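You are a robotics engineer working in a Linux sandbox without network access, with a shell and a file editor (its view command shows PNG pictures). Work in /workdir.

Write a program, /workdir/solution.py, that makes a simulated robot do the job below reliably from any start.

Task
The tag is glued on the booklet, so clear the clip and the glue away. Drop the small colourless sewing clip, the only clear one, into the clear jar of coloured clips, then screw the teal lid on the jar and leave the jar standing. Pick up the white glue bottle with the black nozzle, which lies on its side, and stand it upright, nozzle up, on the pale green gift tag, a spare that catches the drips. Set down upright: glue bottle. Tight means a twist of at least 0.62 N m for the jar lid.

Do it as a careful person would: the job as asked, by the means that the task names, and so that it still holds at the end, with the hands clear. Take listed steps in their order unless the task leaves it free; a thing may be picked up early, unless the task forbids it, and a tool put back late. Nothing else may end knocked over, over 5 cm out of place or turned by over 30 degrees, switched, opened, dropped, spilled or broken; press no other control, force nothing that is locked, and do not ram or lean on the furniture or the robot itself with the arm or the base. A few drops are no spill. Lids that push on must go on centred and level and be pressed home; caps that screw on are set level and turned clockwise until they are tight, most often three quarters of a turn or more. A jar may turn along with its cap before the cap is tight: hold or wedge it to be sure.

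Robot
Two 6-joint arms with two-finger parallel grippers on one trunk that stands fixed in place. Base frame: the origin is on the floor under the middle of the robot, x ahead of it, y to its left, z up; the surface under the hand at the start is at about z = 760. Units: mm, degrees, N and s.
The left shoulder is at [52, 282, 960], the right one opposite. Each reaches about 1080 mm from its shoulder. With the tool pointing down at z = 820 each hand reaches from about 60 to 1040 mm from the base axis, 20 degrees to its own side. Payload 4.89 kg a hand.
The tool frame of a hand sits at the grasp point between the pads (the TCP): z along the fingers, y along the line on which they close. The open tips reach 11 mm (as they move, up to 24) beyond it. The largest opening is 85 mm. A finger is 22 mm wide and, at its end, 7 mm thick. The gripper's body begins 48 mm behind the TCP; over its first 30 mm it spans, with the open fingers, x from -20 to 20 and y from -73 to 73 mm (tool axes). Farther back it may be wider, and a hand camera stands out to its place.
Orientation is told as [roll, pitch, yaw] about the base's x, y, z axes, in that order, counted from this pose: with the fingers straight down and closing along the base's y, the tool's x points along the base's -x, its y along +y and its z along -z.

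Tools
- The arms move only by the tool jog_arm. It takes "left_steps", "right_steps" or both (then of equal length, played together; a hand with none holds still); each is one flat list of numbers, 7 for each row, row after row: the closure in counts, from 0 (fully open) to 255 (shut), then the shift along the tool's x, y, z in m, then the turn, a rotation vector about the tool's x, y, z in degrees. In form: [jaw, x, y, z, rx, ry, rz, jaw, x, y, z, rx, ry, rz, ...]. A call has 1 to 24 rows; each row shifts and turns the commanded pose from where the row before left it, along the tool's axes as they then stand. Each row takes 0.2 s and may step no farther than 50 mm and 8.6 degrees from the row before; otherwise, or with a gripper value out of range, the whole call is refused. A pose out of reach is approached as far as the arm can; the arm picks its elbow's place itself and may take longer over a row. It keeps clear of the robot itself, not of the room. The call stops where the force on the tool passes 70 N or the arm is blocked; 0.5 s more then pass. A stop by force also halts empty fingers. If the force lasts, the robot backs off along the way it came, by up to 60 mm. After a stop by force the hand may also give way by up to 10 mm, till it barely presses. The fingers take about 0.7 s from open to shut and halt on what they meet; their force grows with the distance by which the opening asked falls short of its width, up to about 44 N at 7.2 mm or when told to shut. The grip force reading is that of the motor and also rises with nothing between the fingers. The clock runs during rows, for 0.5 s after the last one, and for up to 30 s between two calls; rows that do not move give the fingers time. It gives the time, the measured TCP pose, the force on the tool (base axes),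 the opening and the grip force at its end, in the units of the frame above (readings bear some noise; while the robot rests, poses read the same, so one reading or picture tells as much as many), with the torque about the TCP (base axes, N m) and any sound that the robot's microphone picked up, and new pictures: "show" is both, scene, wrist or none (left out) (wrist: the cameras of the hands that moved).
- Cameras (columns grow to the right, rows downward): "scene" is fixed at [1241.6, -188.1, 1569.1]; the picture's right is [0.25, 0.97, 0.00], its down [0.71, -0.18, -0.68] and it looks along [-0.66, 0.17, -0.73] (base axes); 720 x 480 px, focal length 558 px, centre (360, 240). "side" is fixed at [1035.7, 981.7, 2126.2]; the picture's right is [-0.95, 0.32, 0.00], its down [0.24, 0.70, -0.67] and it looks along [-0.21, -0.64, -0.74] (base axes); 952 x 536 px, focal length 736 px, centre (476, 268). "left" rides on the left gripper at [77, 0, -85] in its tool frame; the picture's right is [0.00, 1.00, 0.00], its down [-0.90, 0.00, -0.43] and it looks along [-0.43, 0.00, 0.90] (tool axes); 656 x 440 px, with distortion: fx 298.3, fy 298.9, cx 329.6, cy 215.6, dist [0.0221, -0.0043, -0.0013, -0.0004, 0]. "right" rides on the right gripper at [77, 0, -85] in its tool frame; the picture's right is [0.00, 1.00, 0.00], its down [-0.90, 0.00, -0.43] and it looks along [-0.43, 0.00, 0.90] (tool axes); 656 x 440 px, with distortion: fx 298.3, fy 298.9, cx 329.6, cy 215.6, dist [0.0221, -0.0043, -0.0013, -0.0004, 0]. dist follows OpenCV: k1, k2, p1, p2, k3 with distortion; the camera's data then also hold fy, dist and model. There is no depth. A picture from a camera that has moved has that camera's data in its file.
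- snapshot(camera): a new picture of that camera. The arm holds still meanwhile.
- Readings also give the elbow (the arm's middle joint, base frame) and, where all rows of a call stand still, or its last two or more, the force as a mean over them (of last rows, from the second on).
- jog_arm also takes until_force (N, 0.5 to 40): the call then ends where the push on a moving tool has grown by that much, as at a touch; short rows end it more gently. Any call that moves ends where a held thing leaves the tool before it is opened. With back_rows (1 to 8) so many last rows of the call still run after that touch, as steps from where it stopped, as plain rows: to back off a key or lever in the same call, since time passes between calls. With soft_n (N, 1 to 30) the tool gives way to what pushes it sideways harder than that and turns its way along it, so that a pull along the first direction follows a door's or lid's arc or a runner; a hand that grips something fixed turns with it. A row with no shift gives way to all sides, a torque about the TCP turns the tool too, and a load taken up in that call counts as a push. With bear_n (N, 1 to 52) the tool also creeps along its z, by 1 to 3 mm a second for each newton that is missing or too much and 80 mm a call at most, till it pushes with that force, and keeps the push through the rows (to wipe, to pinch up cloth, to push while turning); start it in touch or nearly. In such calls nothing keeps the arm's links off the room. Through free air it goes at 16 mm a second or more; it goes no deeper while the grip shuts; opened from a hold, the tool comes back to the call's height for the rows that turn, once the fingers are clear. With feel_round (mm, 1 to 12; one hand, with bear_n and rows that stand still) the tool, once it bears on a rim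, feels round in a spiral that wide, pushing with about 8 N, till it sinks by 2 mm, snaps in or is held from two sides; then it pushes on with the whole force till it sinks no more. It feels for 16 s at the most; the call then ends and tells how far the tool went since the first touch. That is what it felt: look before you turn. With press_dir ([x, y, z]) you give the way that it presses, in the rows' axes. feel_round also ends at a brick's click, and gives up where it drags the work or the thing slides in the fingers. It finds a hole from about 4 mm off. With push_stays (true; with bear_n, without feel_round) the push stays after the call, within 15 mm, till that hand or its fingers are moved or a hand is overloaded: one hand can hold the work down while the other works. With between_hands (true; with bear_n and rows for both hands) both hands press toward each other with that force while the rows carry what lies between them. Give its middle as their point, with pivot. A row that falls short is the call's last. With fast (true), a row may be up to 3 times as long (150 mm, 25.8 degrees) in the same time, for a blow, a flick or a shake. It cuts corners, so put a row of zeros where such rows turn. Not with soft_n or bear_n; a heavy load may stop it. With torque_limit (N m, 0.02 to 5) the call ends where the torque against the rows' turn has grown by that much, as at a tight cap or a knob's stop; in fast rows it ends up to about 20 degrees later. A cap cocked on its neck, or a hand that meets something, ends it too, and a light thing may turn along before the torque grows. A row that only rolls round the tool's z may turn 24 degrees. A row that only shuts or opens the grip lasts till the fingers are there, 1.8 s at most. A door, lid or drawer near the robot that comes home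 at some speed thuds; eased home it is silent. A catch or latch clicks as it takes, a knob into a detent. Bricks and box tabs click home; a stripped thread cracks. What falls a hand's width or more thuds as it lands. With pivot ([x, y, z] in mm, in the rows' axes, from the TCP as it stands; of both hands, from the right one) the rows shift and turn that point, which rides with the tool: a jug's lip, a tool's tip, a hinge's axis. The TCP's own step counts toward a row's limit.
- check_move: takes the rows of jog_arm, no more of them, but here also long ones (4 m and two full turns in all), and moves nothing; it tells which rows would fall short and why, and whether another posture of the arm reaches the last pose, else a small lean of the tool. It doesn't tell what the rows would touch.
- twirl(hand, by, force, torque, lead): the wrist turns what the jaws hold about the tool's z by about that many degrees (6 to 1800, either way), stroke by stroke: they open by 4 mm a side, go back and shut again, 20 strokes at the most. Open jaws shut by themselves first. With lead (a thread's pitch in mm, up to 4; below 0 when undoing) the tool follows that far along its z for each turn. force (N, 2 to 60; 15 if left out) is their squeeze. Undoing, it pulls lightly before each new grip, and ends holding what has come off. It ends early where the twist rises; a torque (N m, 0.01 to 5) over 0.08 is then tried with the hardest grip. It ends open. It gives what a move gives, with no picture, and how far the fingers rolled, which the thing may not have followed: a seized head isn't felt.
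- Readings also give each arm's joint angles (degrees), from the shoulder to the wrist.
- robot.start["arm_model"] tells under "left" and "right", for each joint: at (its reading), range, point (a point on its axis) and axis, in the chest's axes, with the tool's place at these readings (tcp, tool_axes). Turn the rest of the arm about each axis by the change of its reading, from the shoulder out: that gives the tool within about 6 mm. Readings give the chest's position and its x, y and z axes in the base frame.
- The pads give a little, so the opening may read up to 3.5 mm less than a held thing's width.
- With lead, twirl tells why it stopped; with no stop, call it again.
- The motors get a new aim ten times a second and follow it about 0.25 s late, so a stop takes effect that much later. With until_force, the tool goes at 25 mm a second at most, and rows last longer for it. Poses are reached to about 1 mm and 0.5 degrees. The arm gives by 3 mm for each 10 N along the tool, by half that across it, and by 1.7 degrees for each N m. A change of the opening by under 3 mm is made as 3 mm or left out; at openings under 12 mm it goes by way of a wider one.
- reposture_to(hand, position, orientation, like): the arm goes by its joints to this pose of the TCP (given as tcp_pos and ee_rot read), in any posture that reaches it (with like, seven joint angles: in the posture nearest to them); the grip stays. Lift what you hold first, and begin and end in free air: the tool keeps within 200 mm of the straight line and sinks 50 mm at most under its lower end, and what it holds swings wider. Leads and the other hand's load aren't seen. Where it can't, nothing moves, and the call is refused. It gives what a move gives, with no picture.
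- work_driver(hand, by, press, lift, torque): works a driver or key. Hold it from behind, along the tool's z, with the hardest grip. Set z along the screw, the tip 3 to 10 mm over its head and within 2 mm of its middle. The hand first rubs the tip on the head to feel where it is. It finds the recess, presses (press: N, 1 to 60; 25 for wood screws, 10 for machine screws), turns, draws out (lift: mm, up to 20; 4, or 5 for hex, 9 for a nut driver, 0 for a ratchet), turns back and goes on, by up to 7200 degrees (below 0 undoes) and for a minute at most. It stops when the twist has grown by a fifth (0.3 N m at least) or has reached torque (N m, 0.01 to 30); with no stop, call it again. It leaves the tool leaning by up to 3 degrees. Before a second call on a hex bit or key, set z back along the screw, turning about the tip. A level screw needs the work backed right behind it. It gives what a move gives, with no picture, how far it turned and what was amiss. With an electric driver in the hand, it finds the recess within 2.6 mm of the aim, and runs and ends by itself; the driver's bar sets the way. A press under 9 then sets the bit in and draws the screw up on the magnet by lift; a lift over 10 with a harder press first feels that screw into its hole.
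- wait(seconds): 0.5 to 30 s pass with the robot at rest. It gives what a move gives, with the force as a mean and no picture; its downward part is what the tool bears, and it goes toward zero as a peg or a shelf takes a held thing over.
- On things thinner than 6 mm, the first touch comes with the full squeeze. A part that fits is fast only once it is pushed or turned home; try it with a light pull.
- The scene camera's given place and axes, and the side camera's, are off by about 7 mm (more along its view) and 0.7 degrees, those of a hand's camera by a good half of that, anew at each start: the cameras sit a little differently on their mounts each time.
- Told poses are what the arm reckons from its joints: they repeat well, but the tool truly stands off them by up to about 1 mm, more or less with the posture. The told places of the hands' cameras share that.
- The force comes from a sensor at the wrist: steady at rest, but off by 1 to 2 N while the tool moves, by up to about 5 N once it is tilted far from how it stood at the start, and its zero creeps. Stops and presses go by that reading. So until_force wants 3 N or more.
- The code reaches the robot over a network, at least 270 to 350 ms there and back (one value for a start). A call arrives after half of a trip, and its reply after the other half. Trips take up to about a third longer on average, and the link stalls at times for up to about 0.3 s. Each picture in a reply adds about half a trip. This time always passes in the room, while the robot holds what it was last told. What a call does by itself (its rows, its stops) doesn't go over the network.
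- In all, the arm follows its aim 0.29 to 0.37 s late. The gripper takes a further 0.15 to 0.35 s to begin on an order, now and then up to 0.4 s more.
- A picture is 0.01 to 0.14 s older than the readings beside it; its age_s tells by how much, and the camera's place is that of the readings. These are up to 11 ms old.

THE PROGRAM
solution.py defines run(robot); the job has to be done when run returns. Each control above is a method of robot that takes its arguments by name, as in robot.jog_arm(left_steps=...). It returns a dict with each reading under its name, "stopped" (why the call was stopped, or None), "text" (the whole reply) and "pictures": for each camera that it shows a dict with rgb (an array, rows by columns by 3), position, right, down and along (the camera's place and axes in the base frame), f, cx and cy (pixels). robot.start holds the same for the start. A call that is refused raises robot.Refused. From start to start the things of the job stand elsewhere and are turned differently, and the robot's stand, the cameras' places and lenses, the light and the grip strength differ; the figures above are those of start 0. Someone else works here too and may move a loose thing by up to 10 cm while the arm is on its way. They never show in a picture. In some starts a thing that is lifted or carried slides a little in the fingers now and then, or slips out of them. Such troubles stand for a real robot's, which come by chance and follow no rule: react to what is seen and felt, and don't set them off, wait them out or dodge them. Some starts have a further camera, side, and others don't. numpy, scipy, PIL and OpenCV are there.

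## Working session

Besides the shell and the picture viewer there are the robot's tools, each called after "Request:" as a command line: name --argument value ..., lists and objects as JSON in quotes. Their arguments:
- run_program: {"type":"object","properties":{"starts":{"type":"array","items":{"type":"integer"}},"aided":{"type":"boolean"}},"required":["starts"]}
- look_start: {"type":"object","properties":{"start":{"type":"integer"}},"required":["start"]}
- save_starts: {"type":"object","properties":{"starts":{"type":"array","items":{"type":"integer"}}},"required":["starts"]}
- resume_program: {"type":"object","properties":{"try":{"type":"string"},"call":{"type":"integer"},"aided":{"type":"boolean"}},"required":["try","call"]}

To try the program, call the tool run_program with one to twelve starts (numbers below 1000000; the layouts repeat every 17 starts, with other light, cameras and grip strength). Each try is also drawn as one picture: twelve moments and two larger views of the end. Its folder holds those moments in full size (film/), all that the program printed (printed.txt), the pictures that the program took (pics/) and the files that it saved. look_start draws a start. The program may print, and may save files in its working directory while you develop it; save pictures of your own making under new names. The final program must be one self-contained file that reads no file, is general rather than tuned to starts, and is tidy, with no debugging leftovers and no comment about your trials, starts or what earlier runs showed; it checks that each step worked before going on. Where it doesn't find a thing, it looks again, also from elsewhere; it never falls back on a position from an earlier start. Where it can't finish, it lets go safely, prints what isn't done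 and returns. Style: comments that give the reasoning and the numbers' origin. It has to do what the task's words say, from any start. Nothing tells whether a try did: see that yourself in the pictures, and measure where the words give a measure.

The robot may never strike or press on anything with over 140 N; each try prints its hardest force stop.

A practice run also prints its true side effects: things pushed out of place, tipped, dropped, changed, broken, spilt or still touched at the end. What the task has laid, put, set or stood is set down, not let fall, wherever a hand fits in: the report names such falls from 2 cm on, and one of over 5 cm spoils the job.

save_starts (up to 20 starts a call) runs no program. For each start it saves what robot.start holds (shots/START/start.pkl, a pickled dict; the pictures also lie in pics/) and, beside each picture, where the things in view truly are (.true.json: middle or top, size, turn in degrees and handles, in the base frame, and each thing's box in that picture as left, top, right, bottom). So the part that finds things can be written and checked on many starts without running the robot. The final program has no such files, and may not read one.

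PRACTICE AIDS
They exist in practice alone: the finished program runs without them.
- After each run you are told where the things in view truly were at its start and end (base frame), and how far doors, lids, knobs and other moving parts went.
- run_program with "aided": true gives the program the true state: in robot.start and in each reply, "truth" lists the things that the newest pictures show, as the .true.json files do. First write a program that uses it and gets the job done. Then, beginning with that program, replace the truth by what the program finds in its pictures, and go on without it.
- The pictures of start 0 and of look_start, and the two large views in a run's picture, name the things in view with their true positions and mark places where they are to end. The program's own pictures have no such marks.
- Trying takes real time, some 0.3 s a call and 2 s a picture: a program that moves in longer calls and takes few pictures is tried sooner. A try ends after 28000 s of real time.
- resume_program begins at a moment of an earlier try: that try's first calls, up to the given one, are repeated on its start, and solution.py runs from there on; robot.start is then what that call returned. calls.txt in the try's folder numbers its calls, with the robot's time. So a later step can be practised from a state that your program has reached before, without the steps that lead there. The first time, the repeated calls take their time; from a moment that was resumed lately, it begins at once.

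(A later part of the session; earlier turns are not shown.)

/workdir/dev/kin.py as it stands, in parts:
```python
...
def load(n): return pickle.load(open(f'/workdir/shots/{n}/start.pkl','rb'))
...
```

```bash
cd /workdir && sed -n 900,1300p solution.py
```

```text
    """Points on the hand in the tool frame: the fingertips, and all the rest.

    The fingers and the palm are as the task gives them; the camera's housing, the box opposite it and the
    wrist were measured in the scene camera's pictures.
    """
    half, tip = opening / 2, tip_reach(opening)
    tips = [(x, side * y, z) for side in (-1, 1) for x in (-11, 0, 11)
            for y, z in ((half, tip), (half + 7, tip), (half + 11, tip - 20))]
    rest = [(x, side * y, z) for side in (-1, 1) for x in (-20, 20)
            for y, z in ((half + 24, tip - 42), (58 + half / 3, -48), (73, -75), (30, -48), (0, -48))]
    rest += itertools.product((63, 83, 103), (-20, 0, 20), (-118, -98, -78))
    rest += [(x, y, z) for x, z in ((-44, -72), (-51, -112)) for y in (-16, 16)]
    rest += [(*(40 * heading(angle))[:2], z) for angle in range(0, 360, 45) for z in (-100, -140, -190, -240)]
    return np.array(tips, float), np.array(rest, float)


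def in_the_open(place):
    """Whether a hand can come down here. Racks stand along the desk's far side, and a lamp over its far corner."""
    return place[0] < 830 or (place[0] < 1020 and abs(place[1]) < 300)


def gap_to(points, foot, axis, length, radius):
    """The least distance from the points to a cylinder."""
    along = (points - foot) @ axis
    beside = np.linalg.norm(points - foot - along[:, None] * axis, axis=1) - radius
    beyond = np.maximum(along - length, -along)
    return float(np.hypot(np.maximum(beside, 0), np.maximum(beyond, 0)).min())


def between(start, end, count):
    """Evenly spaced poses that lead from one pose to another."""
    spin = rotation_between(start[1], end[1])
    return [(start[0] + (end[0] - start[0]) * k / count, start[1] @ turn(spin, k / count)) for k in range(1, count + 1)]


def raised(pose, by):
    return pose[0] + by * UP, pose[1]


def drawn_back(pose, by):
    return pose[0] - by * pose[1][:, 2], pose[1]


# ---------------------------------------------------------------------------------------------
# The job

ATTEMPTS = 9                # for each step; a thing may be moved or slip more than once
RIM = DESK + JAR_HEIGHT

# The fingers' turn against the clip, their shift along it, and their opening: across its middle or, where a neighbour
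# is in the way, closely across either end, or from end to end.
CLIP_GRIPS = [(0, 0, CLIP_WIDTH + 12), (0, 9, CLIP_WIDTH + 6), (0, -9, CLIP_WIDTH + 6), (90, 0, CLIP_LENGTH + 8)]
CLIP_MISFIT = 2.4           # in close views the clear clip's is about 1, or 2 where it touches the mat's print
WEDGE_MISFIT = 2.0          # stricter, since a wedge is the commoner shape
LID_OPENING = 66.0
LID_WIDTHS = 2 * LID_RADIUS - 4, 2 * LID_RADIUS + 2     # as the opening may read, with the pads' give
LID_BELOW_TCP = 24.0        # the fingertips then end 3 mm above the lid's lower edge, clear of the jar's shoulder
NECK_DEPTH = 7.0            # a centred lid slips this far over the neck before the threads meet
HOOK_TIP = 9.0              # the tipped lid's low side then reaches half way down the neck
SEARCH_STEPS, SEARCH_TURN = 14, 2.5     # it drops within some 3 degrees of the right turn
THREAD_PITCH = 3.8
TWIST_ENOUGH = 0.62 + 0.08  # what the task asks, and what the wrist's reading may be off by
TWIST_WANTED = 0.85         # well over that, and under the 1.1 at which the fingers slip round the lid
TWIST_PER_DEGREE = 0.07     # once the lid is home; it is mostly the two arms that give
HANDOVER = np.array([640.0, 0.0, DESK + 250])           # where the hands can face each other over the desk
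STROKE = 84.0               # farther round, the knuckles would meet the holding hand's camera
HOLD_HEIGHT, HOLD_DIP, HOLD_SHORT = 29.0, 17.0, 8.0     # the holding hand stays under the turning hand's fingers
HOLD_STAND_OFF = 55.0       # its fingertips are then 20 mm short of the glass

BOTTLE_OPENING = 62.0
BOTTLE_SET_BACK = 12.0      # TCP short of the bottle's axis, so that the fingertips stay off what it lies on
BOTTLE_STAND_OFF = 70.0     # the hand comes in and leaves along its fingers by this much
STAND_LEAN = 35.0           # the hand then dips as much when the bottle is upright, and its wrist clears the desk
STAND_GRIP = 68.0           # above the bottle's weight, and high enough for the camera under the hand


class Job:
    def __init__(self, robot):
        readings = dict(robot.start)
        self.left, self.right = self.hands = [Hand(robot, readings, side) for side in ("left", "right")]
        self.out = set(self.hands)          # the hands that are not parked
        self.clips = []                     # (misfit, place, azimuth) of what may be the clear clip
        self.clip_grips = list(CLIP_GRIPS)
        self.jar = self.lid = self.tag = None       # middles of their undersides, as last seen
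        self.bottle = None                  # middle of its base, and the nozzle's direction
        self.bottle_missed_at = None        # where a close look last failed to show it
        self.over = SAFE                    # the TCP's height for crossing the desk
        self.first_views = []               # of the desk before the clip was taken
        self.clip_taken = self.clip_left_over_jar = False
        self.lid_taken = False
        self.turned = 0.0                   # how far the lid has been screwed on

    @property
    def lid_on_jar(self):
        return self.lid is not None and self.lid[2] > DESK + JAR_HEIGHT / 2

    # ---- looking, and keeping clear

    def use(self, *hands):
        """Parks the hands that are not named."""
        for hand in self.hands:
            if hand in self.out and hand not in hands:
                hand.park(self.over)
        self.out = set(hands)

    def note(self, view):
        """Keeps the places of all that a view shows, and returns their names."""
        found = {"bottle": find_bottle(view)}
        if found["bottle"] is not None:
            hide_bottle(view, *found["bottle"])
        found["tag"] = find_tag(view)
        if not self.lid_on_jar:
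            found.update(lid=find_lid(view), jar=find_jar(view, self.jar))
        names = {name for name in found if found[name] is not None}
        for name in names:
            setattr(self, name, found[name])
        return names

    def survey(self):
        """Looks over the whole desk with both hands; returns the names of the things seen."""
        sightings, names = [], set()
        for hand in sorted(self.hands, key=lambda hand: hand not in self.out):
            self.use(hand)
            for view in hand.survey(self.over):
                names |= self.note(view)
                sightings += self.clips_in(view, WORK_MIDDLE, WORK_HALF, WORST_MISFIT)
                if not self.clip_taken:
                    self.first_views.append(view)
        self.clips = likeliest_clips(sightings)
        return names

    def locate(self, name, hand):
        """Finds a thing afresh: from above where it was, then from other sides, then all over the desk."""
        last = getattr(self, name)
        if last is not None:
            point = body_middle(*last) if name == "bottle" else last
            self.use(hand)
            # From 340 mm the view spans the 100 mm that the thing may have been moved.
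            for yaws in ((0, 45, -45), (90, 45, 0), (-90, -45, 0)):
                if hand.viewpoint(point, 340, yaws) and name in self.note(hand.look_at(point, 340, self.over, yaws)):
                    return
        if name not in self.survey():
            raise Trouble(f"the {name} is nowhere to be seen")

    def room(self, poses, opening, ignore=(), load=None, floor=DESK + 12):
        """The least gap that the hand, and its load (points in the tool frame), leave to the jar, the lid and the
        bottle in these poses; zero if the hand's body comes lower than the floor given."""
        solids = []
        if self.jar is not None and "jar" not in ignore:
            solids.append((self.jar, UP, JAR_HEIGHT + 5, JAR_RADIUS))
        if self.lid is not None and "lid" not in ignore and not self.lid_on_jar:
            solids.append((self.lid, UP, LID_HEIGHT, LID_RADIUS))
        if self.bottle is not None and "bottle" not in ignore:
            solids += [(*self.bottle, CAP_PROFILE[-1][0], BOTTLE_RADIUS), (*self.bottle, BOTTLE_LENGTH, 3.0)]
        tips, rest = hand_points(opening)
        if any((pos + rest @ rot.T)[:, 2].min() < floor for pos, rot in poses):
            return 0.0
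        local = np.vstack([tips, rest] + ([] if load is None else [load]))
        points = np.vstack([pos + local @ rot.T for pos, rot in poses])
        return min((gap_to(points, *solid) for solid in solids), default=np.inf)

    def let_go(self):
        """Sets down what is held and draws both hands clear; the jar's holder last."""
        for hand in sorted(self.out, key=lambda hand: hand.rot[2, 2]):
            if hand.holds() and np.linalg.norm(hand.pos - hand.taken_at[0]) > 8:
                hand.put_back()
            hand.release(min(hand.opening + 16, WIDE_OPEN) if hand.holds() else hand.opening)
            with contextlib.suppress(Trouble):
                if hand.pos[2] < SAFE - 10:
                    hand.back_off(60)
            with contextlib.suppress(Trouble):
                hand.park(self.over)
        self.out = set()

    # ---- the clip

    def clips_in(self, view, middle, half, misfit=CLIP_MISFIT):
        """What a view shows that may be the clear clip, but for what is in the jar or a part of the bottle."""
        clips = find_clips(view, middle, half, CLIP_FLAT)
        if self.clip_taken:
            # If it has fallen it may lie on its side. Much else on the desk has that shape, but was there before.
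            clips = distinct(clips + [clip for clip in find_clips(view, middle, half, CLIP_ON_SIDE)
                                      if clip[0] < WEDGE_MISFIT and is_new(clip[1], self.first_views)])
        clips = [clip for clip in clips if clip[0] < misfit and in_the_open(clip[1])]
        if self.jar is not None:
            clips = [clip for clip in clips if apart(clip[1], self.jar) > JAR_RADIUS + 3]
        if self.bottle is not None:
            bottle = silhouette(view, lathed(BODY_PROFILE, *self.bottle))
            clips = [clip for clip in clips if outside(bottle, view.pixels([clip[1]])) > 0]
        return clips

    def clip_grasp(self, place, direction):
        """The plainest grasp within reach: hand, pose, opening, the clip's place in the tool frame, and kind; or None.

        Far out on the mat the hand has to lean: best along the clip, where a corner of each pad still gets down
        to it. It may also stand askew, since the closing pads turn so light a thing square.
        """
        leans = sorted(itertools.product((0, -15, 15, -30, 30), (0, -12, 12, -24, 24, -36, 36), (0, -7, 7)),
                       key=lambda lean: abs(lean[0]) / 15 + abs(lean[1]) / 18 + abs(lean[2]) / 5)
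        hands = sorted(self.hands, key=lambda hand: apart(hand.points[0], place) - 60 * (hand in self.out))
        direction = (direction + 90) % 180 - 90
        for grip, (skew, pitch, roll), hand, flip in itertools.product(self.clip_grips, leans, hands, (0, 180)):
            swivel, shift, opening = grip
            rot = pointing_down(direction + swivel + skew + flip) @ turn((0, 1, 0), pitch) @ turn((1, 0, 0), roll)
            opening += CLIP_LENGTH * abs(np.sin(np.radians(skew)))
            corner = -np.sign(rot[2, 0]) * min(10.0, abs(pitch) / 2)
            held = np.array([corner + shift * heading(direction) @ rot[:, 0], 0.0, tip_reach(CLIP_WIDTH)])
            pose = at(place, MAT) - rot @ held, rot
            pose = raised(pose, MAT - (pose[0] + hand_points(opening)[0] @ rot.T)[:, 2].min())
            if self.room([pose], opening, floor=DESK + 30) > 2 and hand.reaches(raised(pose, 60), raised(pose, -5)):
                return hand, pose, opening, held, grip
        return None

    def come_to_clip(self):
        """Brings a hand over the clip, and returns its grasp once a close look from there confirms it; or None."""
        surveyed = False
        for _ in range(16):
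            if not self.clips and not surveyed:
                self.survey()
                surveyed = True
            if not self.clips:
                break
            _, place, direction = self.clips[0]
            self.clips = [clip for clip in self.clips if apart(clip[1], place) > 15]
            grasp = self.clip_grasp(place, direction)
            if grasp is None:
                continue
            hand, pose = grasp[:2]
            self.use(hand)
            hand.set_opening(60)        # wide, so that the camera sees between the fingers
            hover = raised(pose, 55)
            hand.travel(*hover, self.over if apart(hand.pos, hover[0]) > 20 else hover[0][2])
            close = self.clips_in(hand.look(), place, 130)
            if close and apart(close[0][1], place) < 4 and abs((close[0][2] - direction + 90) % 180 - 90) < 12:
                self.clips.insert(0, close[0])      # for another attempt
                return hand, (pose[0] + at(close[0][1] - place, 0), pose[1]), *grasp[2:]
            if not close:
                # Not there, or no longer: a wider view shows whether it has been moved.
                close = [clip for clip in self.clips_in(hand.look_at(place, 300, self.over), place, 160)
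                         if apart(clip[1], place) > 15]
            self.clips = close[:2] + self.clips
        return None

    def drop_clip(self):
        if self.jar is None:
            self.locate("jar", self.left)
        grasp = self.come_to_clip()
        if grasp is None:
            if self.clip_left_over_jar:
                return          # it left the fingers over the jar, and it is nowhere on the desk
            raise Trouble("the clear clip is nowhere to be seen within reach")
        hand, pose, opening, held, grip = grasp
        hand.set_opening(opening)
        hand.move(*raised(pose, 35), step=12.0)
        if not hand.feel(*raised(pose, -6)) or hand.pos[2] > pose[0][2] + 3.5:
            self.clip_grips.sort(key=grip.__eq__)       # the other kinds come first from now on
            raise Trouble("the fingertips did not come down beside the clip")
        hand.move(hand.pos + UP)        # just off the mat, so that the fingers can close
        hand.grasp("clip", CLIP_WIDTH - 5, CLIP_LENGTH + 4)
        self.clip_taken = True
        try:
            hand.rise(SAFE - 25)
            self.bring_to_mouth(hand, held)
            hand.release(hand.opening + 8)
        finally:
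            self.clip_left_over_jar = not hand.holds() and apart(hand.pos, self.jar) < 2 * JAR_RADIUS
        hand.rise(SAFE)
        hand.set_opening(WIDE_OPEN)

        # The clip can hardly be seen among the others, but it would be on the desk had it missed.
        self.clips = self.clips_in(hand.look_at(self.jar, 260, self.over), self.jar, 130)
        if self.clips:
            raise Trouble("the clip seems to lie beside the jar")

    def bring_to_mouth(self, hand, held):
        """The opening fingers would jam in the 40 mm mouth, so they stay just above it. A clip that was taken by
        the pads' corner hangs up to 8 mm lower than they do."""
        rot = pointing_down(self.come_to_jar(hand, held))
        mouth = at(self.jar, RIM + 3.0 + 0.8 * abs(held[0])) - rot @ held
        hand.move(mouth + 14 * UP, rot, step=12.0)
        if hand.feel(mouth):
            hand.move(hand.pos + 2 * UP)
        place, strength = jar_near(hand.look(), self.jar, 6)
        if strength < 0.01 or apart(place, self.jar) > 4 or not hand.holds():
            raise Trouble("the clip is not over the jar's mouth")

    def come_to_jar(self, hand, held):
        """Carries a load to above the open jar, till a look from there confirms the jar's place; returns the yaw."""
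        for _ in range(5):
            yaws = sorted(range(-90, 91, 30), key=abs)
            poses = [(at(self.jar, SAFE - 15) - pointing_down(yaw) @ at(held, 0), pointing_down(yaw)) for yaw in yaws]
            choice = next((k for k, pose in enumerate(poses) if hand.reaches(pose, raised(pose, -40))), None)
            if choice is None:
                raise Trouble(f"the jar is out of the {hand.side} hand's reach")
            hand.travel(*poses[choice], SAFE - 15, step=25.0)
            found = find_jar(hand.look(), self.jar)
            if found is None:
                found = find_jar(hand.look_at(self.jar, 340, SAFE), self.jar)
                if found is None:
                    raise Trouble("the jar is no longer in sight")
            elif apart(found, self.jar) < 6:
                self.jar = found
                return yaws[choice]
            self.jar = found
        raise Trouble("the jar's place could not be confirmed")

    # ---- the lid

    def plan_screwing(self):
        """Which hand holds the jar and from where, and which turns the lid from which yaw.

        The holder comes in low from its own side. The turning hand keeps its camera on the far side of the jar
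        from it, and its knuckles 45 degrees or more round from the holder's camera.
        """
        plans = []
        for holder, bearing in itertools.product(self.hands, range(90, 141, 5)):
            turner = self.left if holder is self.right else self.right
            bearing *= -holder.outward
            hold = self.holding_pose(bearing)
            way = [(hold[0] - back * heading(bearing), hold[1]) for back in (HOLD_STAND_OFF, HOLD_STAND_OFF / 2, 0)]
            gap = self.room(way, WIDE_OPEN, ["jar", "lid"], floor=DESK + 6)
            top = at(self.jar, RIM + LID_BELOW_TCP)
            first = bearing - 180 + STROKE / 2
            strokes = [(top + rise * UP, pointing_down(first - by)) for rise, by in ((45, 0), (-10, 0), (-10, STROKE))]
            if gap > 1 and holder.reaches(raised(way[0], 110), *way) and turner.reaches(*strokes):
                # Best is a holder with room to both sides and its wrist well above the desk.
                wrist = holder.forward(holder.solve(*hold))[2][3, 2] - DESK
                merit = 2 * min(gap, 20) + min(wrist, 160) - abs(abs(bearing) - 110) / 5 + 5 * (holder is self.right)
                plans.append((merit, holder, bearing, turner, first))
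        if not plans:
            raise Trouble("the hands cannot both get at the jar")
        return max(plans, key=lambda plan: plan[0])[1:]

    def holding_pose(self, bearing):
        rot = tool_axes(heading(bearing) - np.tan(np.radians(HOLD_DIP)) * UP, UP)
        return at(self.jar, DESK + HOLD_HEIGHT) - HOLD_SHORT * heading(bearing), rot

    def hold_jar(self, holder, bearing):
        """Takes the jar from the side, checking its place on the way in, since a touch would only push it."""
        holder.set_opening(WIDE_OPEN)
        pos, rot = self.holding_pose(bearing)
        holder.travel(pos - HOLD_STAND_OFF * heading(bearing) + 80 * UP, rot, self.over)
        for height in (80, 0):
            pos, rot = self.holding_pose(bearing)
            if holder.feel(pos - HOLD_STAND_OFF * heading(bearing) + height * UP, rot, force=8.0, step=12.0):
                raise Trouble("the holding hand met something on its way to the jar")
            self.jar_in(holder.look(), 8)
        holder.move(*self.holding_pose(bearing), step=12.0)
        holder.grasp("jar", 2 * JAR_RADIUS - 5, 2 * JAR_RADIUS + 2)

    def lid_grasp(self, hand, yaw):
        """A grasp on the lid on the desk, as near to this yaw as the things beside it allow, or None."""
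        grip = self.lid + LID_BELOW_TCP * UP
        poses = ((grip, pointing_down(yaw + by)) for by in sorted(range(-180, 180, 15), key=abs))
        return next((pose for pose in poses if self.room([pose], LID_OPENING, ["lid"]) > 5
                     and hand.reaches(raised(pose, 45), pose)), None)

    def come_to_lid(self, hand, yaw):
        """Brings the hand over the lid on the desk, till a look confirms the lid's place."""
        confirmed = False
        for _ in range(4):
            pose = self.lid_grasp(hand, yaw)
            if pose is None:
                raise Trouble(f"the {hand.side} hand cannot get at the lid")
            hand.set_opening(WIDE_OPEN)
            hand.travel(*raised(pose, 40), self.over if apart(hand.pos, pose[0]) > 15 else pose[0][2] + 40)
            close = find_lid(hand.look())
            if close is None and confirmed:
                return      # glare spoils the close look, but the wide one has just shown it here
            found = find_lid(hand.look_at(self.lid, 340, self.over)) if close is None else close
            if found is None:
                raise Trouble("the lid is no longer in sight")
            self.lid, confirmed = found, apart(found, self.lid) < 5
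            if close is not None and confirmed:
                return
        raise Trouble("the lid's place could not be confirmed")

    def pick_lid(self, hand, yaw):
        if not self.lid_on_jar:
            self.come_to_lid(hand, yaw)
        grip = self.lid + LID_BELOW_TCP * UP
        hand.set_opening(LID_OPENING)
        hand.move(grip + 16 * UP, step=12.0)
        if hand.feel(grip) and hand.pos[2] > grip[2] + 3:
            raise Trouble("the fingertips did not come down beside the lid")
        hand.grasp("lid", *LID_WIDTHS)
        self.lid_taken = True
        if self.lid_on_jar and self.lid_is_caught(hand):
            raise Trouble("the lid is stuck on the jar")
        hand.rise(SAFE - 20)

    def lid_is_caught(self, hand):
        """Lifts the lid off the neck, but not where it would pull the jar up with it."""
        caught = hand.feel(hand.pos + 12 * UP, force=12.0)
        return caught

    def lid_in_hand(self, hand, view):
        """The held lid's foot and axis in the tool frame."""
        found = find_lid_near(view, hand.pos + LID_BELOW_TCP * hand.rot[:, 2], -hand.rot[:, 2])
        if found is None:
            raise Trouble("the lid does not show between the fingers")
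```

```bash
cd /workdir && sed -n 1300,1678p solution.py
```

```text
            raise Trouble("the lid does not show between the fingers")
        foot, axis = hand.rot.T @ (found[0] - hand.pos), hand.rot.T @ found[1]
        # Slid up by more than 8 mm, it would leave the fingertips to land on the jar's shoulder.
        if abs(foot[0]) > 8 or not LID_BELOW_TCP - 8 < foot[2] < LID_BELOW_TCP + 7 or abs(axis[0]) > 0.2:
            raise Trouble("the lid has slid too far in the fingers")
        return at((foot[0], 0.0), foot[2]), axis

    def lid_is_upturned(self, hand):
        """Feels whether the lid on the desk lies open side up: the shut fingers then meet nothing half way down."""
        self.use(hand)
        self.come_to_lid(hand, 0)
        hand.set_opening(0)
        hand.move(self.lid + (tip_reach(0) + LID_HEIGHT + 10) * UP, step=12.0)
        touched = hand.feel(self.lid + (tip_reach(0) + LID_HEIGHT / 2) * UP)
        hand.rise(SAFE)
        return not touched

    def hand_over(self, giver, taker, rest):
        """Passes the held lid to the other hand, palm to palm, which turns it over; rest is where it is to go."""
        # A level tool across the body would put both wrists straight, so the common axis slopes and points ahead.
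        along = unit(heading(-70 * giver.outward) - np.tan(np.radians(25)) * UP)
        giver.travel(HANDOVER, tool_axes(along, -UP), self.over, step=25.0)
        foot, _ = self.lid_in_hand(giver, giver.look())
        # The two pairs of fingers stand crosswise. The second reaches 7 mm past the lid, since tilted arms sag.
        grasp = giver.pos + giver.rot @ foot + 2 * along, tool_axes(-along, giver.outward * giver.rot[:, 1])
        self.use(giver, taker)
        taker.set_opening(LID_OPENING)
        taker.travel(*drawn_back(grasp, 110), self.over)
        taker.move(*drawn_back(grasp, 30), step=15.0)
        if taker.feel(*grasp, force=6.0, step=5.0):
            raise Trouble("the hands met before the lid was between the fingers")
        taker.grasp("lid", *LID_WIDTHS)
        taker.taken_at = rest
        giver.release(LID_OPENING)
        giver.back_off(110)
        self.use(taker)

    def ready_lid(self, bearing, turner):
        """A lid that has fallen or been moved may lie open side up, or where the hand that holds the jar would be
        in the way. It is then laid right side up on the turning hand's side of the jar."""
        hand, other = sorted(self.hands, key=lambda hand: (self.lid_grasp(hand, 0) is None, hand is not turner))
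        upturned = self.lid_taken and self.lid_is_upturned(hand)
        if not upturned and hand is turner and (self.lid - self.jar) @ heading(bearing) > 70:
            return
        self.use(hand)
        best = self.jar + 130 * heading(bearing)
        clearance = bare_desk(hand.look_at(best, 420, self.over))
        spots = np.array([best + along * heading(bearing) + aside * heading(bearing + 90)
                          for along in range(-40, 81, 20) for aside in range(-160, 161, 20)])
        # The open fingers need 45 mm round the lid's middle.
        order = np.argsort(np.linalg.norm(spots - best, axis=1) + 20 * np.maximum(50 - clearance(spots), 0))
        poses = ((spots[k] + LID_BELOW_TCP * UP, pointing_down()) for k in order)
        rest = next((pose for pose in poses if self.room([pose], LID_OPENING, ["lid"]) > 10
                     and all(arm.reaches(raised(pose, 45), pose) for arm in self.hands)), None)
        if rest is None:
            raise Trouble("there is no room for the lid beside the jar")
        self.pick_lid(hand, 0)
        if upturned:
            self.hand_over(hand, other, rest)
            hand = other
        hand.travel(*raised(rest, 40), self.over, step=25.0)
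        hand.set_down(*rest, 8.0)
        hand.release(LID_OPENING)
        self.lid = at(rest[0], DESK)

    def seat_lid(self, hand, yaw):
        """Sets the held lid on the jar's neck, and lets go of it there."""
        rim = at(self.jar, RIM)
        for aside in (0.0, 1.5, -1.5, 0.0):         # hooking it on makes up for some 1.5 mm to either side
            hand.travel(rim + (LID_BELOW_TCP + 22) * UP, pointing_down(yaw), SAFE - 23, step=25.0)
            foot, axis = self.lid_in_hand(hand, hand.look())
            level = pointing_down(yaw) @ turn((0, 1, 0), np.degrees(np.arcsin(axis[0])))
            if self.hook_lid(hand, rim + aside * level[:, 1], level, foot) or self.lid_is_caught(hand):
                hand.release(LID_OPENING)
                self.lid = rim - NECK_DEPTH * UP
                return
        raise Trouble("the lid does not find the jar's neck")

    def hook_lid(self, hand, rim, level, foot):
        """Works the lid over the neck; tells whether it went down.

        It has under 1 mm of play and drops only at certain turns, 30 degrees apart. So it is tipped, its low side is
        drawn against the neck, which centres it, and it is turned backwards under a light push till it drops.
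        """
        def press(rows):
            if hand.jog(rows + [[0] * 6], bear_n=12, pivot=[float(v) for v in foot]) or not hand.holds():
                raise Trouble("the hand was stopped while it set the lid on")
            return top - (hand.pos + hand.rot @ foot)[2], abs(hand.read("wrist_torque")[2] - idle)

        tipped = level @ turn((0, 1, 0), -HOOK_TIP)     # low on the camera's side, so the wrist leans off the holder
        on_rim = rim + 3 * level[:, 0] - tipped @ foot
        hand.move(on_rim + 9 * UP, tipped, step=10.0)
        idle = hand.read("wrist_torque")[2]
        hand.feel(on_rim - 8 * UP, tipped, step=2.0)
        top = max((hand.pos + hand.rot @ foot)[2], RIM - 2)
        # 2 mm past the middle, which draws it against the neck with about 5 N; then back to a third of the tip.
        sunk, twist = press([[-1, 0, 0, 0, 0, 0]] * 5 + [[0] * 6] * 2 + [[0, 0, 0, 0, HOOK_TIP * 2 / 9, 0]] * 3)
        for _ in range(SEARCH_STEPS):
            if sunk > NECK_DEPTH / 2 or twist > 0.25:
                break
            sunk, twist = press([[0, 0, 0, 0, 0, -SEARCH_TURN]])
        unwedge = SEARCH_TURN if twist > 0.25 else 0.0
        sunk, _ = press([[0.4, 0, 0, 0, HOOK_TIP / 9, unwedge / 3]] * 3 + [[0] * 6] * 2)
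        return sunk > NECK_DEPTH - 2

    def lid_sits_level(self, hand, yaw):
        """Looks from just above whether the lid on the jar is level and down on the neck."""
        hand.set_opening(LID_OPENING)
        hand.travel(self.lid + (LID_BELOW_TCP + 20) * UP, pointing_down(yaw), SAFE - 32, step=15.0)
        found = find_lid_near(hand.look(), self.lid, UP)
        if found is None:
            raise Trouble("the lid does not show on the jar")
        seat = at(self.jar, RIM - NECK_DEPTH - THREAD_PITCH * self.turned / 360)
        level = self.turned > 0 or found[1][2] > np.cos(np.radians(5)) and np.linalg.norm(found[0] - seat) < 4.5
        self.lid = seat if level else found[0]
        return level

    def screw_lid(self, hand, first):
        """Turns the lid clockwise, stroke by stroke, till the wrist feels that it is tight; False if it jams."""
        while self.turned < 900:
            hand.move(self.lid + LID_BELOW_TCP * UP, pointing_down(first), step=5.0)
            stroke, twist = self.turn_lid(hand)
            jammed = self.turned == 0 and twist > TWIST_ENOUGH      # a true thread takes most of a turn
            if not jammed:
                hand.release(LID_OPENING)
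                self.turned += stroke
                self.lid[2] = RIM - NECK_DEPTH - THREAD_PITCH * min(self.turned / 360, 1.0)
                if twist > TWIST_ENOUGH:
                    return True
            # Back by the same rows: the load leaves the arm off its commanded pose till it next moves.
            hand.jog([[0, 0, 0, 0, 0, -stroke / 6]] * 6)
            if jammed:
                hand.release(LID_OPENING)
                return False
        raise Trouble("the lid does not get tight")

    def turn_lid(self, hand):
        """Grips the lid and turns it by one stroke at most; returns the turn and the greatest twist."""
        idle = hand.read("wrist_torque")[2]
        hand.grasp("lid", *LID_WIDTHS)
        stroke, twist = 0.0, 0.0
        while stroke < STROKE - 1 and twist < TWIST_WANTED - 0.04:
            # The twist is read at rest after each short turn, so that it cannot overshoot by much. The first turn
            # is the shortest, since the last stroke may have left the lid nearly tight.
            longest = STROKE - stroke + 1 if stroke else 6.0
            step = float(np.clip((TWIST_WANTED - twist) / TWIST_PER_DEGREE, 2.0, longest))
            if hand.jog([[0, 0, THREAD_PITCH * step / 360, 0, 0, step]]) or not hand.holds():
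                raise Trouble("the hand was stopped while it turned the lid")
            stroke += step
            before, twist = twist, max(twist, hand.read("wrist_torque")[2] - idle)
            if TWIST_ENOUGH < twist < before + 0.01:
                break       # a weaker grip slips round the lid here, but past what is needed
        return stroke, twist

    def jar_in(self, view, reach):
        """Renews the jar's place from a close view: by its rings, or by the lid where that hides too much of them."""
        place, strength = jar_near(view, self.jar, reach)
        if strength < 0.01:
            place = find_lid(view, self.lid[2]) if self.lid_on_jar else None
        if place is None or apart(place, self.jar) > reach:
            raise Trouble("the jar is no longer where it was")
        self.jar = at(place, DESK)

    def locate_jar_and_lid(self):
        """If this step was broken off, the lid may be on the jar; its size in the picture tells how high it lies."""
        hand = min(self.hands, key=lambda hand: apart(hand.points[0], self.jar) - 200 * (hand in self.out))
        self.use(hand)
        view = hand.look_at(self.jar, 340, self.over)
        on_top = find_lid(view, RIM - NECK_DEPTH)
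        if on_top is not None and apart(on_top, self.jar) < 130:
            self.lid, self.jar = on_top, jar_near(view, at(on_top, DESK), 16)[0]
            return
        if self.lid_on_jar:
            self.lid, self.turned = at(self.lid, DESK), 0.0
        for name in {"jar", "lid"} - self.note(view):
            self.locate(name, hand)

    def close_jar(self):
        self.locate_jar_and_lid()
        holder, bearing, turner, first = self.plan_screwing()
        if not self.lid_on_jar:
            self.ready_lid(bearing, turner)
        self.use(holder)
        self.hold_jar(holder, bearing)
        self.use(holder, turner)
        # The arms' readings disagree by a mm or two, so the turning hand looks for itself.
        self.jar_in(turner.look_at(self.jar + 54 * UP, 150, self.over, [first - STROKE / 2]), 6)
        for _ in range(4):
            if self.lid_on_jar and self.lid_sits_level(turner, first) and self.screw_lid(turner, first):
                break
            self.pick_lid(turner, first - STROKE / 2)
            self.seat_lid(turner, first - STROKE / 2)
        else:
            raise Trouble("the lid does not take the thread")
        turner.move(at(turner.pos, SAFE + 40), pointing_down(first - STROKE / 2))
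        self.use(holder)
        holder.release(WIDE_OPEN)
        holder.move(holder.pos - HOLD_STAND_OFF * heading(bearing), step=15.0)
        self.jar_in(holder.look(), 6)       # the closed jar still stands in its place

    # ---- the bottle

    def bottle_grasp(self, base, axis, side, along=STAND_GRIP, lean=STAND_LEAN):
        """A grasp from one side of the bottle. A positive lean has the wrist towards the nozzle and the camera
        towards the base."""
        z = turn(np.cross(side, axis), lean) @ -side
        return base + along * axis - BOTTLE_SET_BACK * z, tool_axes(z, side)

    def fits(self, pose, gap):
        """Whether the open hand can come to this pose on the bottle, and leave it, with that much room."""
        return self.room([pose, drawn_back(pose, BOTTLE_STAND_OFF)], BOTTLE_OPENING, ["bottle"]) > gap

    def carry(self, hand, start, end, base, axis):
        """Poses that lead the bottle low from one pose of the hand to above another, or None if there are none."""
        load = (lathed(BODY_PROFILE, base, axis) - start[0]) @ start[1]
        for lift in (25, 50, 95) if upright(axis) else (50, 70, 95, 130):
            height = max(start[0][2] + lift, end[0][2] + 25)
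            lifted, above = (at(start[0], height), start[1]), (at(end[0], height), end[1])
            way = [lifted] + between(lifted, above, 10)
            if (min((pos + load @ rot.T)[:, 2].min() for pos, rot in way) > DESK + 18
                    and self.room(way, 2 * BOTTLE_RADIUS, ["bottle"], load) > 15):
                poses = drawn_back(start, BOTTLE_STAND_OFF), start, *way, end, drawn_back(end, BOTTLE_STAND_OFF)
                return way if hand.reaches(*poses) else None
        return None

    def plan_standing(self, hand, base, axis):
        """The hand, grasp and way that bring the bottle upright over the tag, or None."""
        # The camera ends 30 mm over the desk, so the hand comes from the near side, off the cluttered mat.
        sides = [-heading(yaw) for yaw in sorted(range(-105, 106, 15), key=abs)]
        ends = [self.bottle_grasp(self.tag, UP, side) for side in sides]
        for side in sides if upright(axis) else [UP]:
            grasp = self.bottle_grasp(base, axis, side)
            if hand.solve(*grasp) is None or not self.fits(grasp, 8):
                continue
            turns = [np.linalg.norm(rotation_between(grasp[1], end[1])) for end in ends]
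            for end in (ends[k] for k in np.argsort(turns) if turns[k] < 125):
                way = self.carry(hand, grasp, end, base, axis) if self.fits(end, 12) else None
                if way is not None:
                    return hand, grasp, way
        return None

    def plan_relay(self, base, axis, clearance):
        """The hand, grasp, way and end pose that lay the bottle on bare desk, whence it can be stood; or None."""
        # Best over its weight; nearer an end where the arm is too short for that, or the jar is in the way.
        grasps = [self.bottle_grasp(base, axis, UP, along, lean)
                  for along in (55, 35, 80, 20) for lean in (-35, -25, -42, -15, 15, 25, 35, -50)]
        spots = [(np.array([x, y, LYING_LEVEL - 2]), by) for x in range(560, 801, 30) for y in range(-420, 301, 30)
                 for by in range(-90, 91, 30)]
        spots.sort(key=lambda spot: apart(spot[0], base) + apart(spot[0], self.tag) / 2 + 1.5 * abs(spot[1]))
        for next_hand, hand in itertools.product((self.right, self.left), repeat=2):
            usable = [grasp for grasp in grasps
                      if hand.reaches(drawn_back(grasp, BOTTLE_STAND_OFF), grasp) and self.fits(grasp, 4)]
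            for grasp, (middle, by) in itertools.product(usable[:2], spots):
                swung = turn(UP, by)
                new_axis = swung @ axis
                new_base = middle - 70 * new_axis
                end = new_base + swung @ (grasp[0] - base), swung @ grasp[1]
                # The open fingers need 42 mm to either side of the axis.
                if (clearance(new_base + np.arange(0, BOTTLE_LENGTH, 12)[:, None] * new_axis).min() > 48
                        and self.fits(end, 15)):
                    way = self.carry(hand, grasp, end, base, axis)
                    if way is not None and self.plan_standing(next_hand, new_base, new_axis) is not None:
                        return hand, grasp, way, end
        return None

    def locate_bottle(self):
        """Looks till the bottle is in the middle of the picture, where it shows surely which end is the nozzle."""
        for _ in range(3):
            last = self.bottle
            self.locate("bottle", self.right)
            if last is not None and apart(body_middle(*last), body_middle(*self.bottle)) < 30:
                return

    def confirm_bottle(self, view):
        """A close look for the bottle. Against something pale its edges may not show; so where it was missed before,
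        and has been found again from above since, it is taken to be there."""
        base, axis = self.bottle
        if upright(axis):
            found = find_upright_bottle(view, base, axis)
            there = found is not None and apart(found[0], base) < 10 and found[1][2] > np.cos(np.radians(8))
        else:
            there = lies_at(view, base, axis)
        if not there and (self.bottle_missed_at is None or apart(self.bottle_missed_at, base) > 5):
            self.bottle_missed_at = base
            raise Trouble("the bottle is not where it should be")

    def pick_bottle(self, hand, grasp):
        """Takes the bottle; returns its base and axis in the tool frame."""
        base, axis = self.bottle
        self.use(hand)
        hand.set_opening(WIDE_OPEN)
        hand.travel(*drawn_back(grasp, BOTTLE_STAND_OFF), self.over)
        self.confirm_bottle(hand.look())
        hand.set_opening(BOTTLE_OPENING)
        hand.move(*drawn_back(grasp, 50), step=15.0)
        if hand.feel(*grasp, force=5.0, step=5.0) and np.linalg.norm(hand.pos - grasp[0]) > 4:
            raise Trouble("the fingers met something beside the bottle")
        self.confirm_bottle(hand.look())
        hand.grasp("bottle", 2 * BOTTLE_RADIUS - 5, 2 * BOTTLE_RADIUS + 3)
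        self.bottle_missed_at = None
        return hand.rot.T @ (base - hand.pos), hand.rot.T @ axis

    def relay_bottle(self, hand, grasp, way, end):
        base, axis = self.pick_bottle(hand, grasp)
        hand.follow(way, 20.0)
        hand.set_down(*end, 12.0)
        self.bottle = hand.pos + hand.rot @ base, hand.rot @ axis
        hand.release(BOTTLE_OPENING)
        hand.back_off(BOTTLE_STAND_OFF)

    def raise_bottle(self, hand, grasp, way):
        """Stands the bottle on the tag; tells whether a look afterwards shows it there."""
        base, axis = self.pick_bottle(hand, grasp)
        hand.follow(way, 15.0)
        view = hand.look()
        found = find_upright_bottle(view, hand.pos + hand.rot @ base, hand.rot @ axis) if hand.holds() else None
        if found is None:
            raise Trouble("the bottle does not show between the fingers")
        hide_bottle(view, *found)
        tag = find_tag(view)
        # The hand makes up for what the bottle has tipped between the pads, as far as its camera clears the desk.
        base, across = hand.rot.T @ (found[0] - hand.pos), hand.rot[:, 1]
        rot = turn(across, np.degrees(np.arcsin(np.cross(found[1], UP) @ across))) @ hand.rot
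        for place in (tag, self.tag):
            pose = None if place is None else (place - rot @ base, rot)
            if pose and self.room([pose], BOTTLE_OPENING, ["bottle"]) > 8 and hand.reaches(raised(pose, 25), pose):
                break
        else:
            raise Trouble("the bottle has tipped too far in the fingers")
        hand.set_down(*pose, 20.0)
        self.bottle = at(place, DESK), UP
        hand.release(BOTTLE_OPENING)
        hand.back_off(BOTTLE_STAND_OFF)
        view = hand.look()
        self.confirm_bottle(view)
        return on_tag(view, self.bottle[0])

    def stand_bottle(self):
        self.over = DESK + BOTTLE_LENGTH + 70       # from now on the bottle may be standing
        for _ in range(5):
            # A tag beside the bottle comes into the bottle's view too, unless the bottle hides it.
            if self.tag is None or self.bottle is None or apart(self.tag, body_middle(*self.bottle)) > 150:
                self.locate("tag", self.right)
            self.locate_bottle()
            base, axis = self.bottle
            if upright(axis) and on_tag(self.right.look_at(base, 340, self.over), base):
                return
            plan = self.plan_standing(self.right, base, axis) or self.plan_standing(self.left, base, axis)
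            if plan is not None:
                if self.raise_bottle(*plan):
                    return
                continue
            if not upright(axis):
                self.use(self.right)
                clearance = bare_desk(self.right.look_at(np.array([680.0, -150.0, DESK]), 420, self.over))
                plan = self.plan_relay(base, axis, clearance)
            if plan is None:
                raise Trouble("there is no way to bring the bottle to the tag")
            self.relay_bottle(*plan)
        raise Trouble("the bottle does not come to stand on the tag")


def run(robot):
    job = Job(robot)
    steps = [(job.survey, "look the desk over"), (job.drop_clip, "drop the clear clip into the jar"),
             (job.close_jar, "screw the lid on the jar"), (job.stand_bottle, "stand the glue bottle on the green tag")]
    for number, (step, words) in enumerate(steps):
        for _ in range(ATTEMPTS):
            try:
                step()
                break
            except (Trouble, ValueError, cv2.error) as trouble:     # the last two: a picture that gave no fit
                print(f"An attempt to {words} was broken off: {trouble}.")
                job.let_go()
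        else:
            print("Not done: " + "; ".join(words for _, words in steps[number:]) + ".")
            return
    job.let_go()
    print("Done.")
```

```bash
cd /workdir && ls runs/038_start76/pics runs/038_start76/film; cat runs/038_start76/printed.txt
```

```text
runs/038_start76/film:
00_0s.png
01_23s.png
02_49s.png
03_80s.png
04_102s.png
05_121s.png
06_153s.png
07_183s.png
08_227s.png
09_282s.png
10_332s.png
11_405s.png

runs/038_start76/pics:
000_left.json
000_left.png
000_right.json
000_right.png
000_scene.json
000_scene.png
000_side.json
000_side.png
006_left.json
006_left.png
010_left.json
010_left.png
014_left.json
014_left.png
019_left.json
019_left.png
026_right.json
026_right.png
029_right.json
029_right.png
033_right.json
033_right.png
038_right.json
038_right.png
046_left.json
046_left.png
060_left.json
060_left.png
065_left.json
065_left.png
072_left.json
072_left.png
076_left.json
076_left.png
085_right.json
085_right.png
089_right.json
089_right.png
096_left.json
096_left.png
103_left.json
103_left.png
112_left.json
112_left.png
126_left.json
126_left.png
182_right.json
182_right.png
186_right.json
186_right.png
190_right.json
190_right.png
193_right.json
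193_right.png
199_right.json
199_right.png
204_right.json
204_right.png
223_right.json
223_right.png
226_right.json
226_right.png
233_left.json
233_left.png
239_left.json
239_left.png
244_left.json
244_left.png
251_left.json
251_left.png
An attempt to stand the glue bottle on the green tag was broken off: the right arm fell short of [ 668. -168.  803.].
Done.
```

```bash
cd /workdir && grep -n "class Hand" solution.py && sed -n '/^class Hand/,/^def hand_points/p' solution.py; cat dev/res.py | head -60
```

```text
810:class Hand(Arm):
class Hand(Arm):
    """An arm with its camera, and what its fingers hold."""

    def __init__(self, robot, readings, side):
        super().__init__(robot, readings, side)
        told = robot.start["pictures"][side]
        axes = np.column_stack([told["right"], told["down"], told["along"]])
        self.mount = np.r_[self.rot.T @ (told["position"] - self.pos), rotation_between(self.rot, axes)]
        self.desk_tint = None
        self.taken_at = None        # the pose in which the held thing last rested on something

    def look(self):
        self.readings.update(self.robot.wait(seconds=0.5))      # the arm settles, so the pose fits the picture
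        picture = self.robot.snapshot(camera=self.side)["pictures"][self.side]
        view = View(picture, self.pos, self.rot, self.opening, self.mount)
        if self.desk_tint is not None:
            view.balance(self.desk_tint)
        return view

    def survey(self, over):
        """Four views of the arm's half of the desk. The first survey also calibrates the camera.

        The first view takes in the desk's near strip; the others show the mat with the hand turned three ways.
        """
        self.set_opening(WIDE_OPEN)
        views = []
        for x, y, height, yaw in ((620, 200, 260, 0), (830, 160, 190, 0), (840, 150, 200, -90), (780, 60, 200, 90)):
            self.travel(np.array([x, y * self.outward, DESK + height]), pointing_down(yaw * self.outward), over)
            views.append(self.look())
        if self.desk_tint is None:
            self.mount = find_mount(views, self.mount)
            strip = Plan(views[0], (680.0, 200.0 * self.outward), 100, DESK, 2.0)       # mostly bare desk
            self.desk_tint = np.median(strip.red[strip.seen]), np.median(strip.blue[strip.seen])
            for view in views:
                view.balance(self.desk_tint)
        return views

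    def viewpoint(self, point, distance, yaws):
        """A pose within reach from which the camera has the point well above the fingers in its picture."""
        sight = unit([-0.21, 0.0, 1.0])         # 12 degrees off the fingers' direction: about row 145 of 440
        outwards = heading(azimuth(point - self.points[0]))
        for lean, yaw in itertools.product((0, 15, 30, 45), yaws):
            rot = turn(np.cross(outwards, UP), lean) @ pointing_down(yaw)
            pos = point - rot @ (self.mount[:3] + distance * sight)
            if self.solve(pos, rot) is not None:
                return pos, rot
        return None

    def look_at(self, point, distance, over, yaws=(0, -45, 45, -90, 90)):
        pose = self.viewpoint(point, distance, yaws)
        if pose is None:
            raise Trouble(f"the {self.side} camera cannot get a view of {np.round(point)}")
        self.travel(*pose, over)
        return self.look()

    def grasp(self, what, least, most):
        """Shuts the fingers; the opening tells whether the thing is between them."""
        self.set_opening(0)
        self.taken_at = self.pos, self.rot
        if not least <= self.opening <= most:
            raise Trouble(f"the fingers shut to {self.opening:.0f} mm, which is not the {what}")

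    def holds(self):
        return self.taken_at is not None and self.opening > 3

    def release(self, opening):
        self.set_opening(opening)
        self.taken_at = None

    def back_off(self, distance):
        self.move(self.pos - distance * self.rot[:, 2], step=15.0)

    def set_down(self, pos, rot, play):
        """Lowers what is held till it rests; it should do so within `play` of this pose."""
        self.move(pos + (play + 2) * UP, rot, step=12.0)
        touched = self.feel(pos - play * UP, rot)
        if not touched or not self.holds():
            raise Trouble("nothing was felt to take the weight")
        self.taken_at = self.pos, self.rot

    def put_back(self):
        """Sets what is held down where it last rested or, if the way there is barred, straight below."""
        pos, rot = self.taken_at
        with contextlib.suppress(Trouble):
            self.travel(pos + 25 * UP, rot, max(self.pos[2], SAFE - 20), step=20.0)
        if self.holds():
            self.feel(at(self.pos, pos[2] - 20))


def hand_points(opening):

# ---- practice only: goes on from a resumed moment
def run(robot):
    class R:
        Refused=robot.Refused
        def __getattr__(s,k): return getattr(robot,k)
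    r=R(); r.start=dict(robot.start); r.start['pictures']={k:robot.snapshot(camera=k)['pictures'][k] for k in('left','right')}
    job=Job(r); job.survey(); PREP(job)
    for name in STEPS:
        for _ in range(4):
            try:
                getattr(job,name)(); break
            except (Trouble,robot.Refused) as t:
                print(name,t); dbg('TROUBLE',t); job.let_go()
    job.let_go()
```

```bash
cd /workdir && python3 - <<'E'
from PIL import Image
import json
d='runs/038_start76/pics/'
ns=['199_right','204_right','223_right','226_right','233_left','239_left']
im=Image.new('RGB',(656*3*2//3,440*2*2//3))
for k,n in enumerate(ns):
    im.paste(Image.open(d+n+'.png').resize((437,293)),((k%3)*437,(k//3)*293))
    j=json.load(open(d+n+'.json')); print(n,j['position'])
im.save('view/a.png')
E
```

```text
199_right [873.5, -29.8, 961.4]
204_right [895.3, 2.2, 904.1]
223_right [574.1, -292.5, 1091.6]
226_right [664.8, -128.4, 1113.8]
233_left [753.0, -83.9, 961.2]
239_left [731.4, -118.4, 904.0]
```

```bash
cd /workdir && cp solution.py dev/final_ctx7a.py && cat > /tmp/peek.py <<'E'
def run(robot):
    print(robot.start["text"][:1500])
E
cp /tmp/peek.py solution.py
```

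```text
(no output)
```

Request:
resume_program --try "038_start76" --call 173

```text
start 76: the program ran to its end; ended at 317 s after 0 calls; force stops 0; side effects: glue bottle is still touched; picture: runs/039_start76/film.png
truly, at the start (base frame, mm): sewing clip middle [866.0, 163.0, 765.0], turned 31.0 degrees; clip jar middle [700.0, 30.0, 793.0], turned -90.0 degrees; glue bottle middle [901.0, 14.0, 782.0], turned 146.0 degrees; plain gift tag middle [635.0, -296.0, 760.0], turned 159.0 degrees; tag end middle [645.0, -271.0, 760.0], turned to 0.0 degrees (shut 0.0, open 80.0); jar lid middle [700.0, 160.0, 766.0], turned -90.0 degrees; clip jaw middle [699.0, 26.0, 789.0], turned to -0.0 degrees (shut 0.0, open 32.0)
truly, at the end (base frame, mm): sewing clip middle [690.0, 32.0, 784.0], turned 12.0 degrees; clip jar middle [699.0, 30.0, 793.0], turned -89.0 degrees; glue bottle middle [680.0, -150.0, 779.0], turned 146.0 degrees; plain gift tag middle [635.0, -296.0, 760.0], turned 159.0 degrees; tag end middle [645.0, -271.0, 760.0], turned to 0.0 degrees (shut 0.0, open 80.0); clip jaw middle [707.0, 22.0, 779.0], turned to -0.0 degrees (shut 0.0, open 32.0); jar lid middle [699.0, 30.0, 822.0], turned 11.0 degrees; clip jaw middle [706.0, 28.0, 789.0], turned to -0.0 degrees (shut 0.0, open 32.0); sewing clip middle [705.0, 25.0, 779.0], turned 0.0 degrees; clip jaw middle [687.0, 28.0, 769.0], turned to -0.0 degrees (shut 0.0, open 32.0); sewing clip middle [698.0, 30.0, 769.0], turned 90.0 degrees; sewing clip middle [709.0, 29.0, 789.0], turned -93.0 degrees; clip jaw middle [690.0, 34.0, 787.0], turned to -0.0 degrees (shut 0.0, open 32.0); sewing clip middle [689.0, 30.0, 769.0], turned -92.0 degrees; clip jaw middle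 [714.0, 28.0, 769.0], turned to -0.0 degrees (shut 0.0, open 32.0); clip jaw middle [701.0, 32.0, 769.0], turned to -0.0 degrees (shut 0.0, open 32.0)
truly, parts that move: tag end turns from 0 (shut) to 80 (open) degrees: 0 at the start, 0 to 0 on the way, 0 at the end; clip jaw turns from 0 (shut) to 32 (open) degrees: -0 at the start, -0 to -0 on the way, -0 at the end; clip jaw turns from 0 (shut) to 32 (open) degrees: -0 at the start, -0 to -0 on the way, -0 at the end; clip jaw turns from 0 (shut) to 32 (open) degrees: -0 at the start, -0 to -0 on the way, -0 at the end; clip jaw turns from 0 (shut) to 32 (open) degrees: -0 at the start, -0 to -0 on the way, -0 at the end; clip jaw turns from 0 (shut) to 32 (open) degrees: -0 at the start, -0 to -0 on the way, -0 at the end; clip jaw turns from 0 (shut) to 32 (open) degrees: -0 at the start, -0 to -0 on the way, -0 at the end; tin lid turns from 0 (shut) to 115 (open) degrees: -0 at the start, -0 to -0 on the way, -0 at the end
t: 317.3
left_tcp_pos: [438.8, 480.0, 1159.6]
left_ee_rot: [-0.1, 0.1, 0.2]
left_wrist_force: [0.3, -0.6, 0.5]
left_wrist_torque: [0.11, 0.05, 0.03]
left_opening: 65.6
left_gripper_force: 0.0
left_joint angles: [-29.4, -17.8, 0.0, 102.4, 84.5, 89.9, -29.3]
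left_elbow: [-49.9, 349.9, 1365.1]
right_tcp_pos: [667.3, -168.2, 815.5]
right_ee_rot: [0.2, 35.6, -124.6]
right_wrist_force: [-4.5, 0.3, 27.9]
right_wrist_torque: [0.15, 0.06, -0.13]
right_opening: 28.0
right_gripper_force: 41.2
right_joint angles: [0.2, 34.1, 0.0, 115.7, 172.1, 61.5, 130.7]
right_elbow: [297.9, -412.1, 1312.0]
right joints allow a turn about the tool's z of: [40.0, -300.0]
chest position: [-0.6, 0.2, 960.0]
chest axes: [[1.0, 0.0, 0.0007], [0.0, 1.0, -0.0001], [-0.0007, 0.0001, 1.0]]
```

```bash
cd /workdir && cat > solution.py <<'E'
def run(robot):
    print("\n".join(l for l in robot.start["text"].split("\n") if l.startswith(("t:","right_tcp","right_wrist","right_open","stopp"))))
E
```

```text
(no output)
```

Request:
resume_program --try "038_start76" --call 176

```text
start 76: the program ran to its end; ended at 322 s after 0 calls; force stops 0; side effects: glue bottle is still touched; picture: runs/040_start76/film.png
truly, at the start (base frame, mm): sewing clip middle [866.0, 163.0, 765.0], turned 31.0 degrees; clip jar middle [700.0, 30.0, 793.0], turned -90.0 degrees; glue bottle middle [901.0, 14.0, 782.0], turned 146.0 degrees; plain gift tag middle [635.0, -296.0, 760.0], turned 159.0 degrees; tag end middle [645.0, -271.0, 760.0], turned to 0.0 degrees (shut 0.0, open 80.0); jar lid middle [700.0, 160.0, 766.0], turned -90.0 degrees; clip jaw middle [699.0, 26.0, 789.0], turned to -0.0 degrees (shut 0.0, open 32.0)
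truly, at the end (base frame, mm): clip jar middle [699.0, 30.0, 793.0], turned -89.0 degrees; glue bottle middle [682.0, -146.0, 782.0], turned 145.0 degrees; plain gift tag middle [635.0, -296.0, 760.0], turned 159.0 degrees; tag end middle [645.0, -271.0, 760.0], turned to 0.0 degrees (shut 0.0, open 80.0); clip jaw middle [707.0, 22.0, 779.0], turned to -0.0 degrees (shut 0.0, open 32.0); clip jaw middle [687.0, 28.0, 769.0], turned to -0.0 degrees (shut 0.0, open 32.0); sewing clip middle [689.0, 30.0, 769.0], turned -92.0 degrees; sewing clip middle [709.0, 29.0, 789.0], turned -93.0 degrees; clip jaw middle [690.0, 34.0, 787.0], turned to -0.0 degrees (shut 0.0, open 32.0); jar lid middle [699.0, 30.0, 822.0], turned 11.0 degrees; sewing clip middle [716.0, 30.0, 769.0], turned -89.0 degrees; sewing clip middle [705.0, 37.0, 779.0], turned 3.0 degrees; pear card middle [875.0, -218.0, 776.0], turned 23.0 degrees; bone folder middle [886.0, -161.0, 765.0], turned -174.0 degrees; ruler middle [916.0, -321.0, 762.0], turned -33.0 degrees; punch pliers middle [963.0, -247.0, 775.0], turned 22.0 degrees
truly, parts that move: tag end turns from 0 (shut) to 80 (open) degrees: 0 at the start, 0 to 0 on the way, 0 at the end; clip jaw turns from 0 (shut) to 32 (open) degrees: -0 at the start, -0 to -0 on the way, -0 at the end; clip jaw turns from 0 (shut) to 32 (open) degrees: -0 at the start, -0 to -0 on the way, -0 at the end; clip jaw turns from 0 (shut) to 32 (open) degrees: -0 at the start, -0 to -0 on the way, -0 at the end; clip jaw turns from 0 (shut) to 32 (open) degrees: -0 at the start, -0 to -0 on the way, -0 at the end; clip jaw turns from 0 (shut) to 32 (open) degrees: -0 at the start, -0 to -0 on the way, -0 at the end; clip jaw turns from 0 (shut) to 32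 (open) degrees: -0 at the start, -0 to -0 on the way, -0 at the end; clip jaw turns from 0 (shut) to 32 (open) degrees: -0 at the start, -0 to -0 on the way, -0 at the end
t: 322.1
right_tcp_pos: [667.7, -167.6, 790.3]
right_wrist_force: [-0.6, 0.6, -1.1]
right_wrist_torque: [-0.09, -0.07, -0.11]
right_opening: 36.4
```

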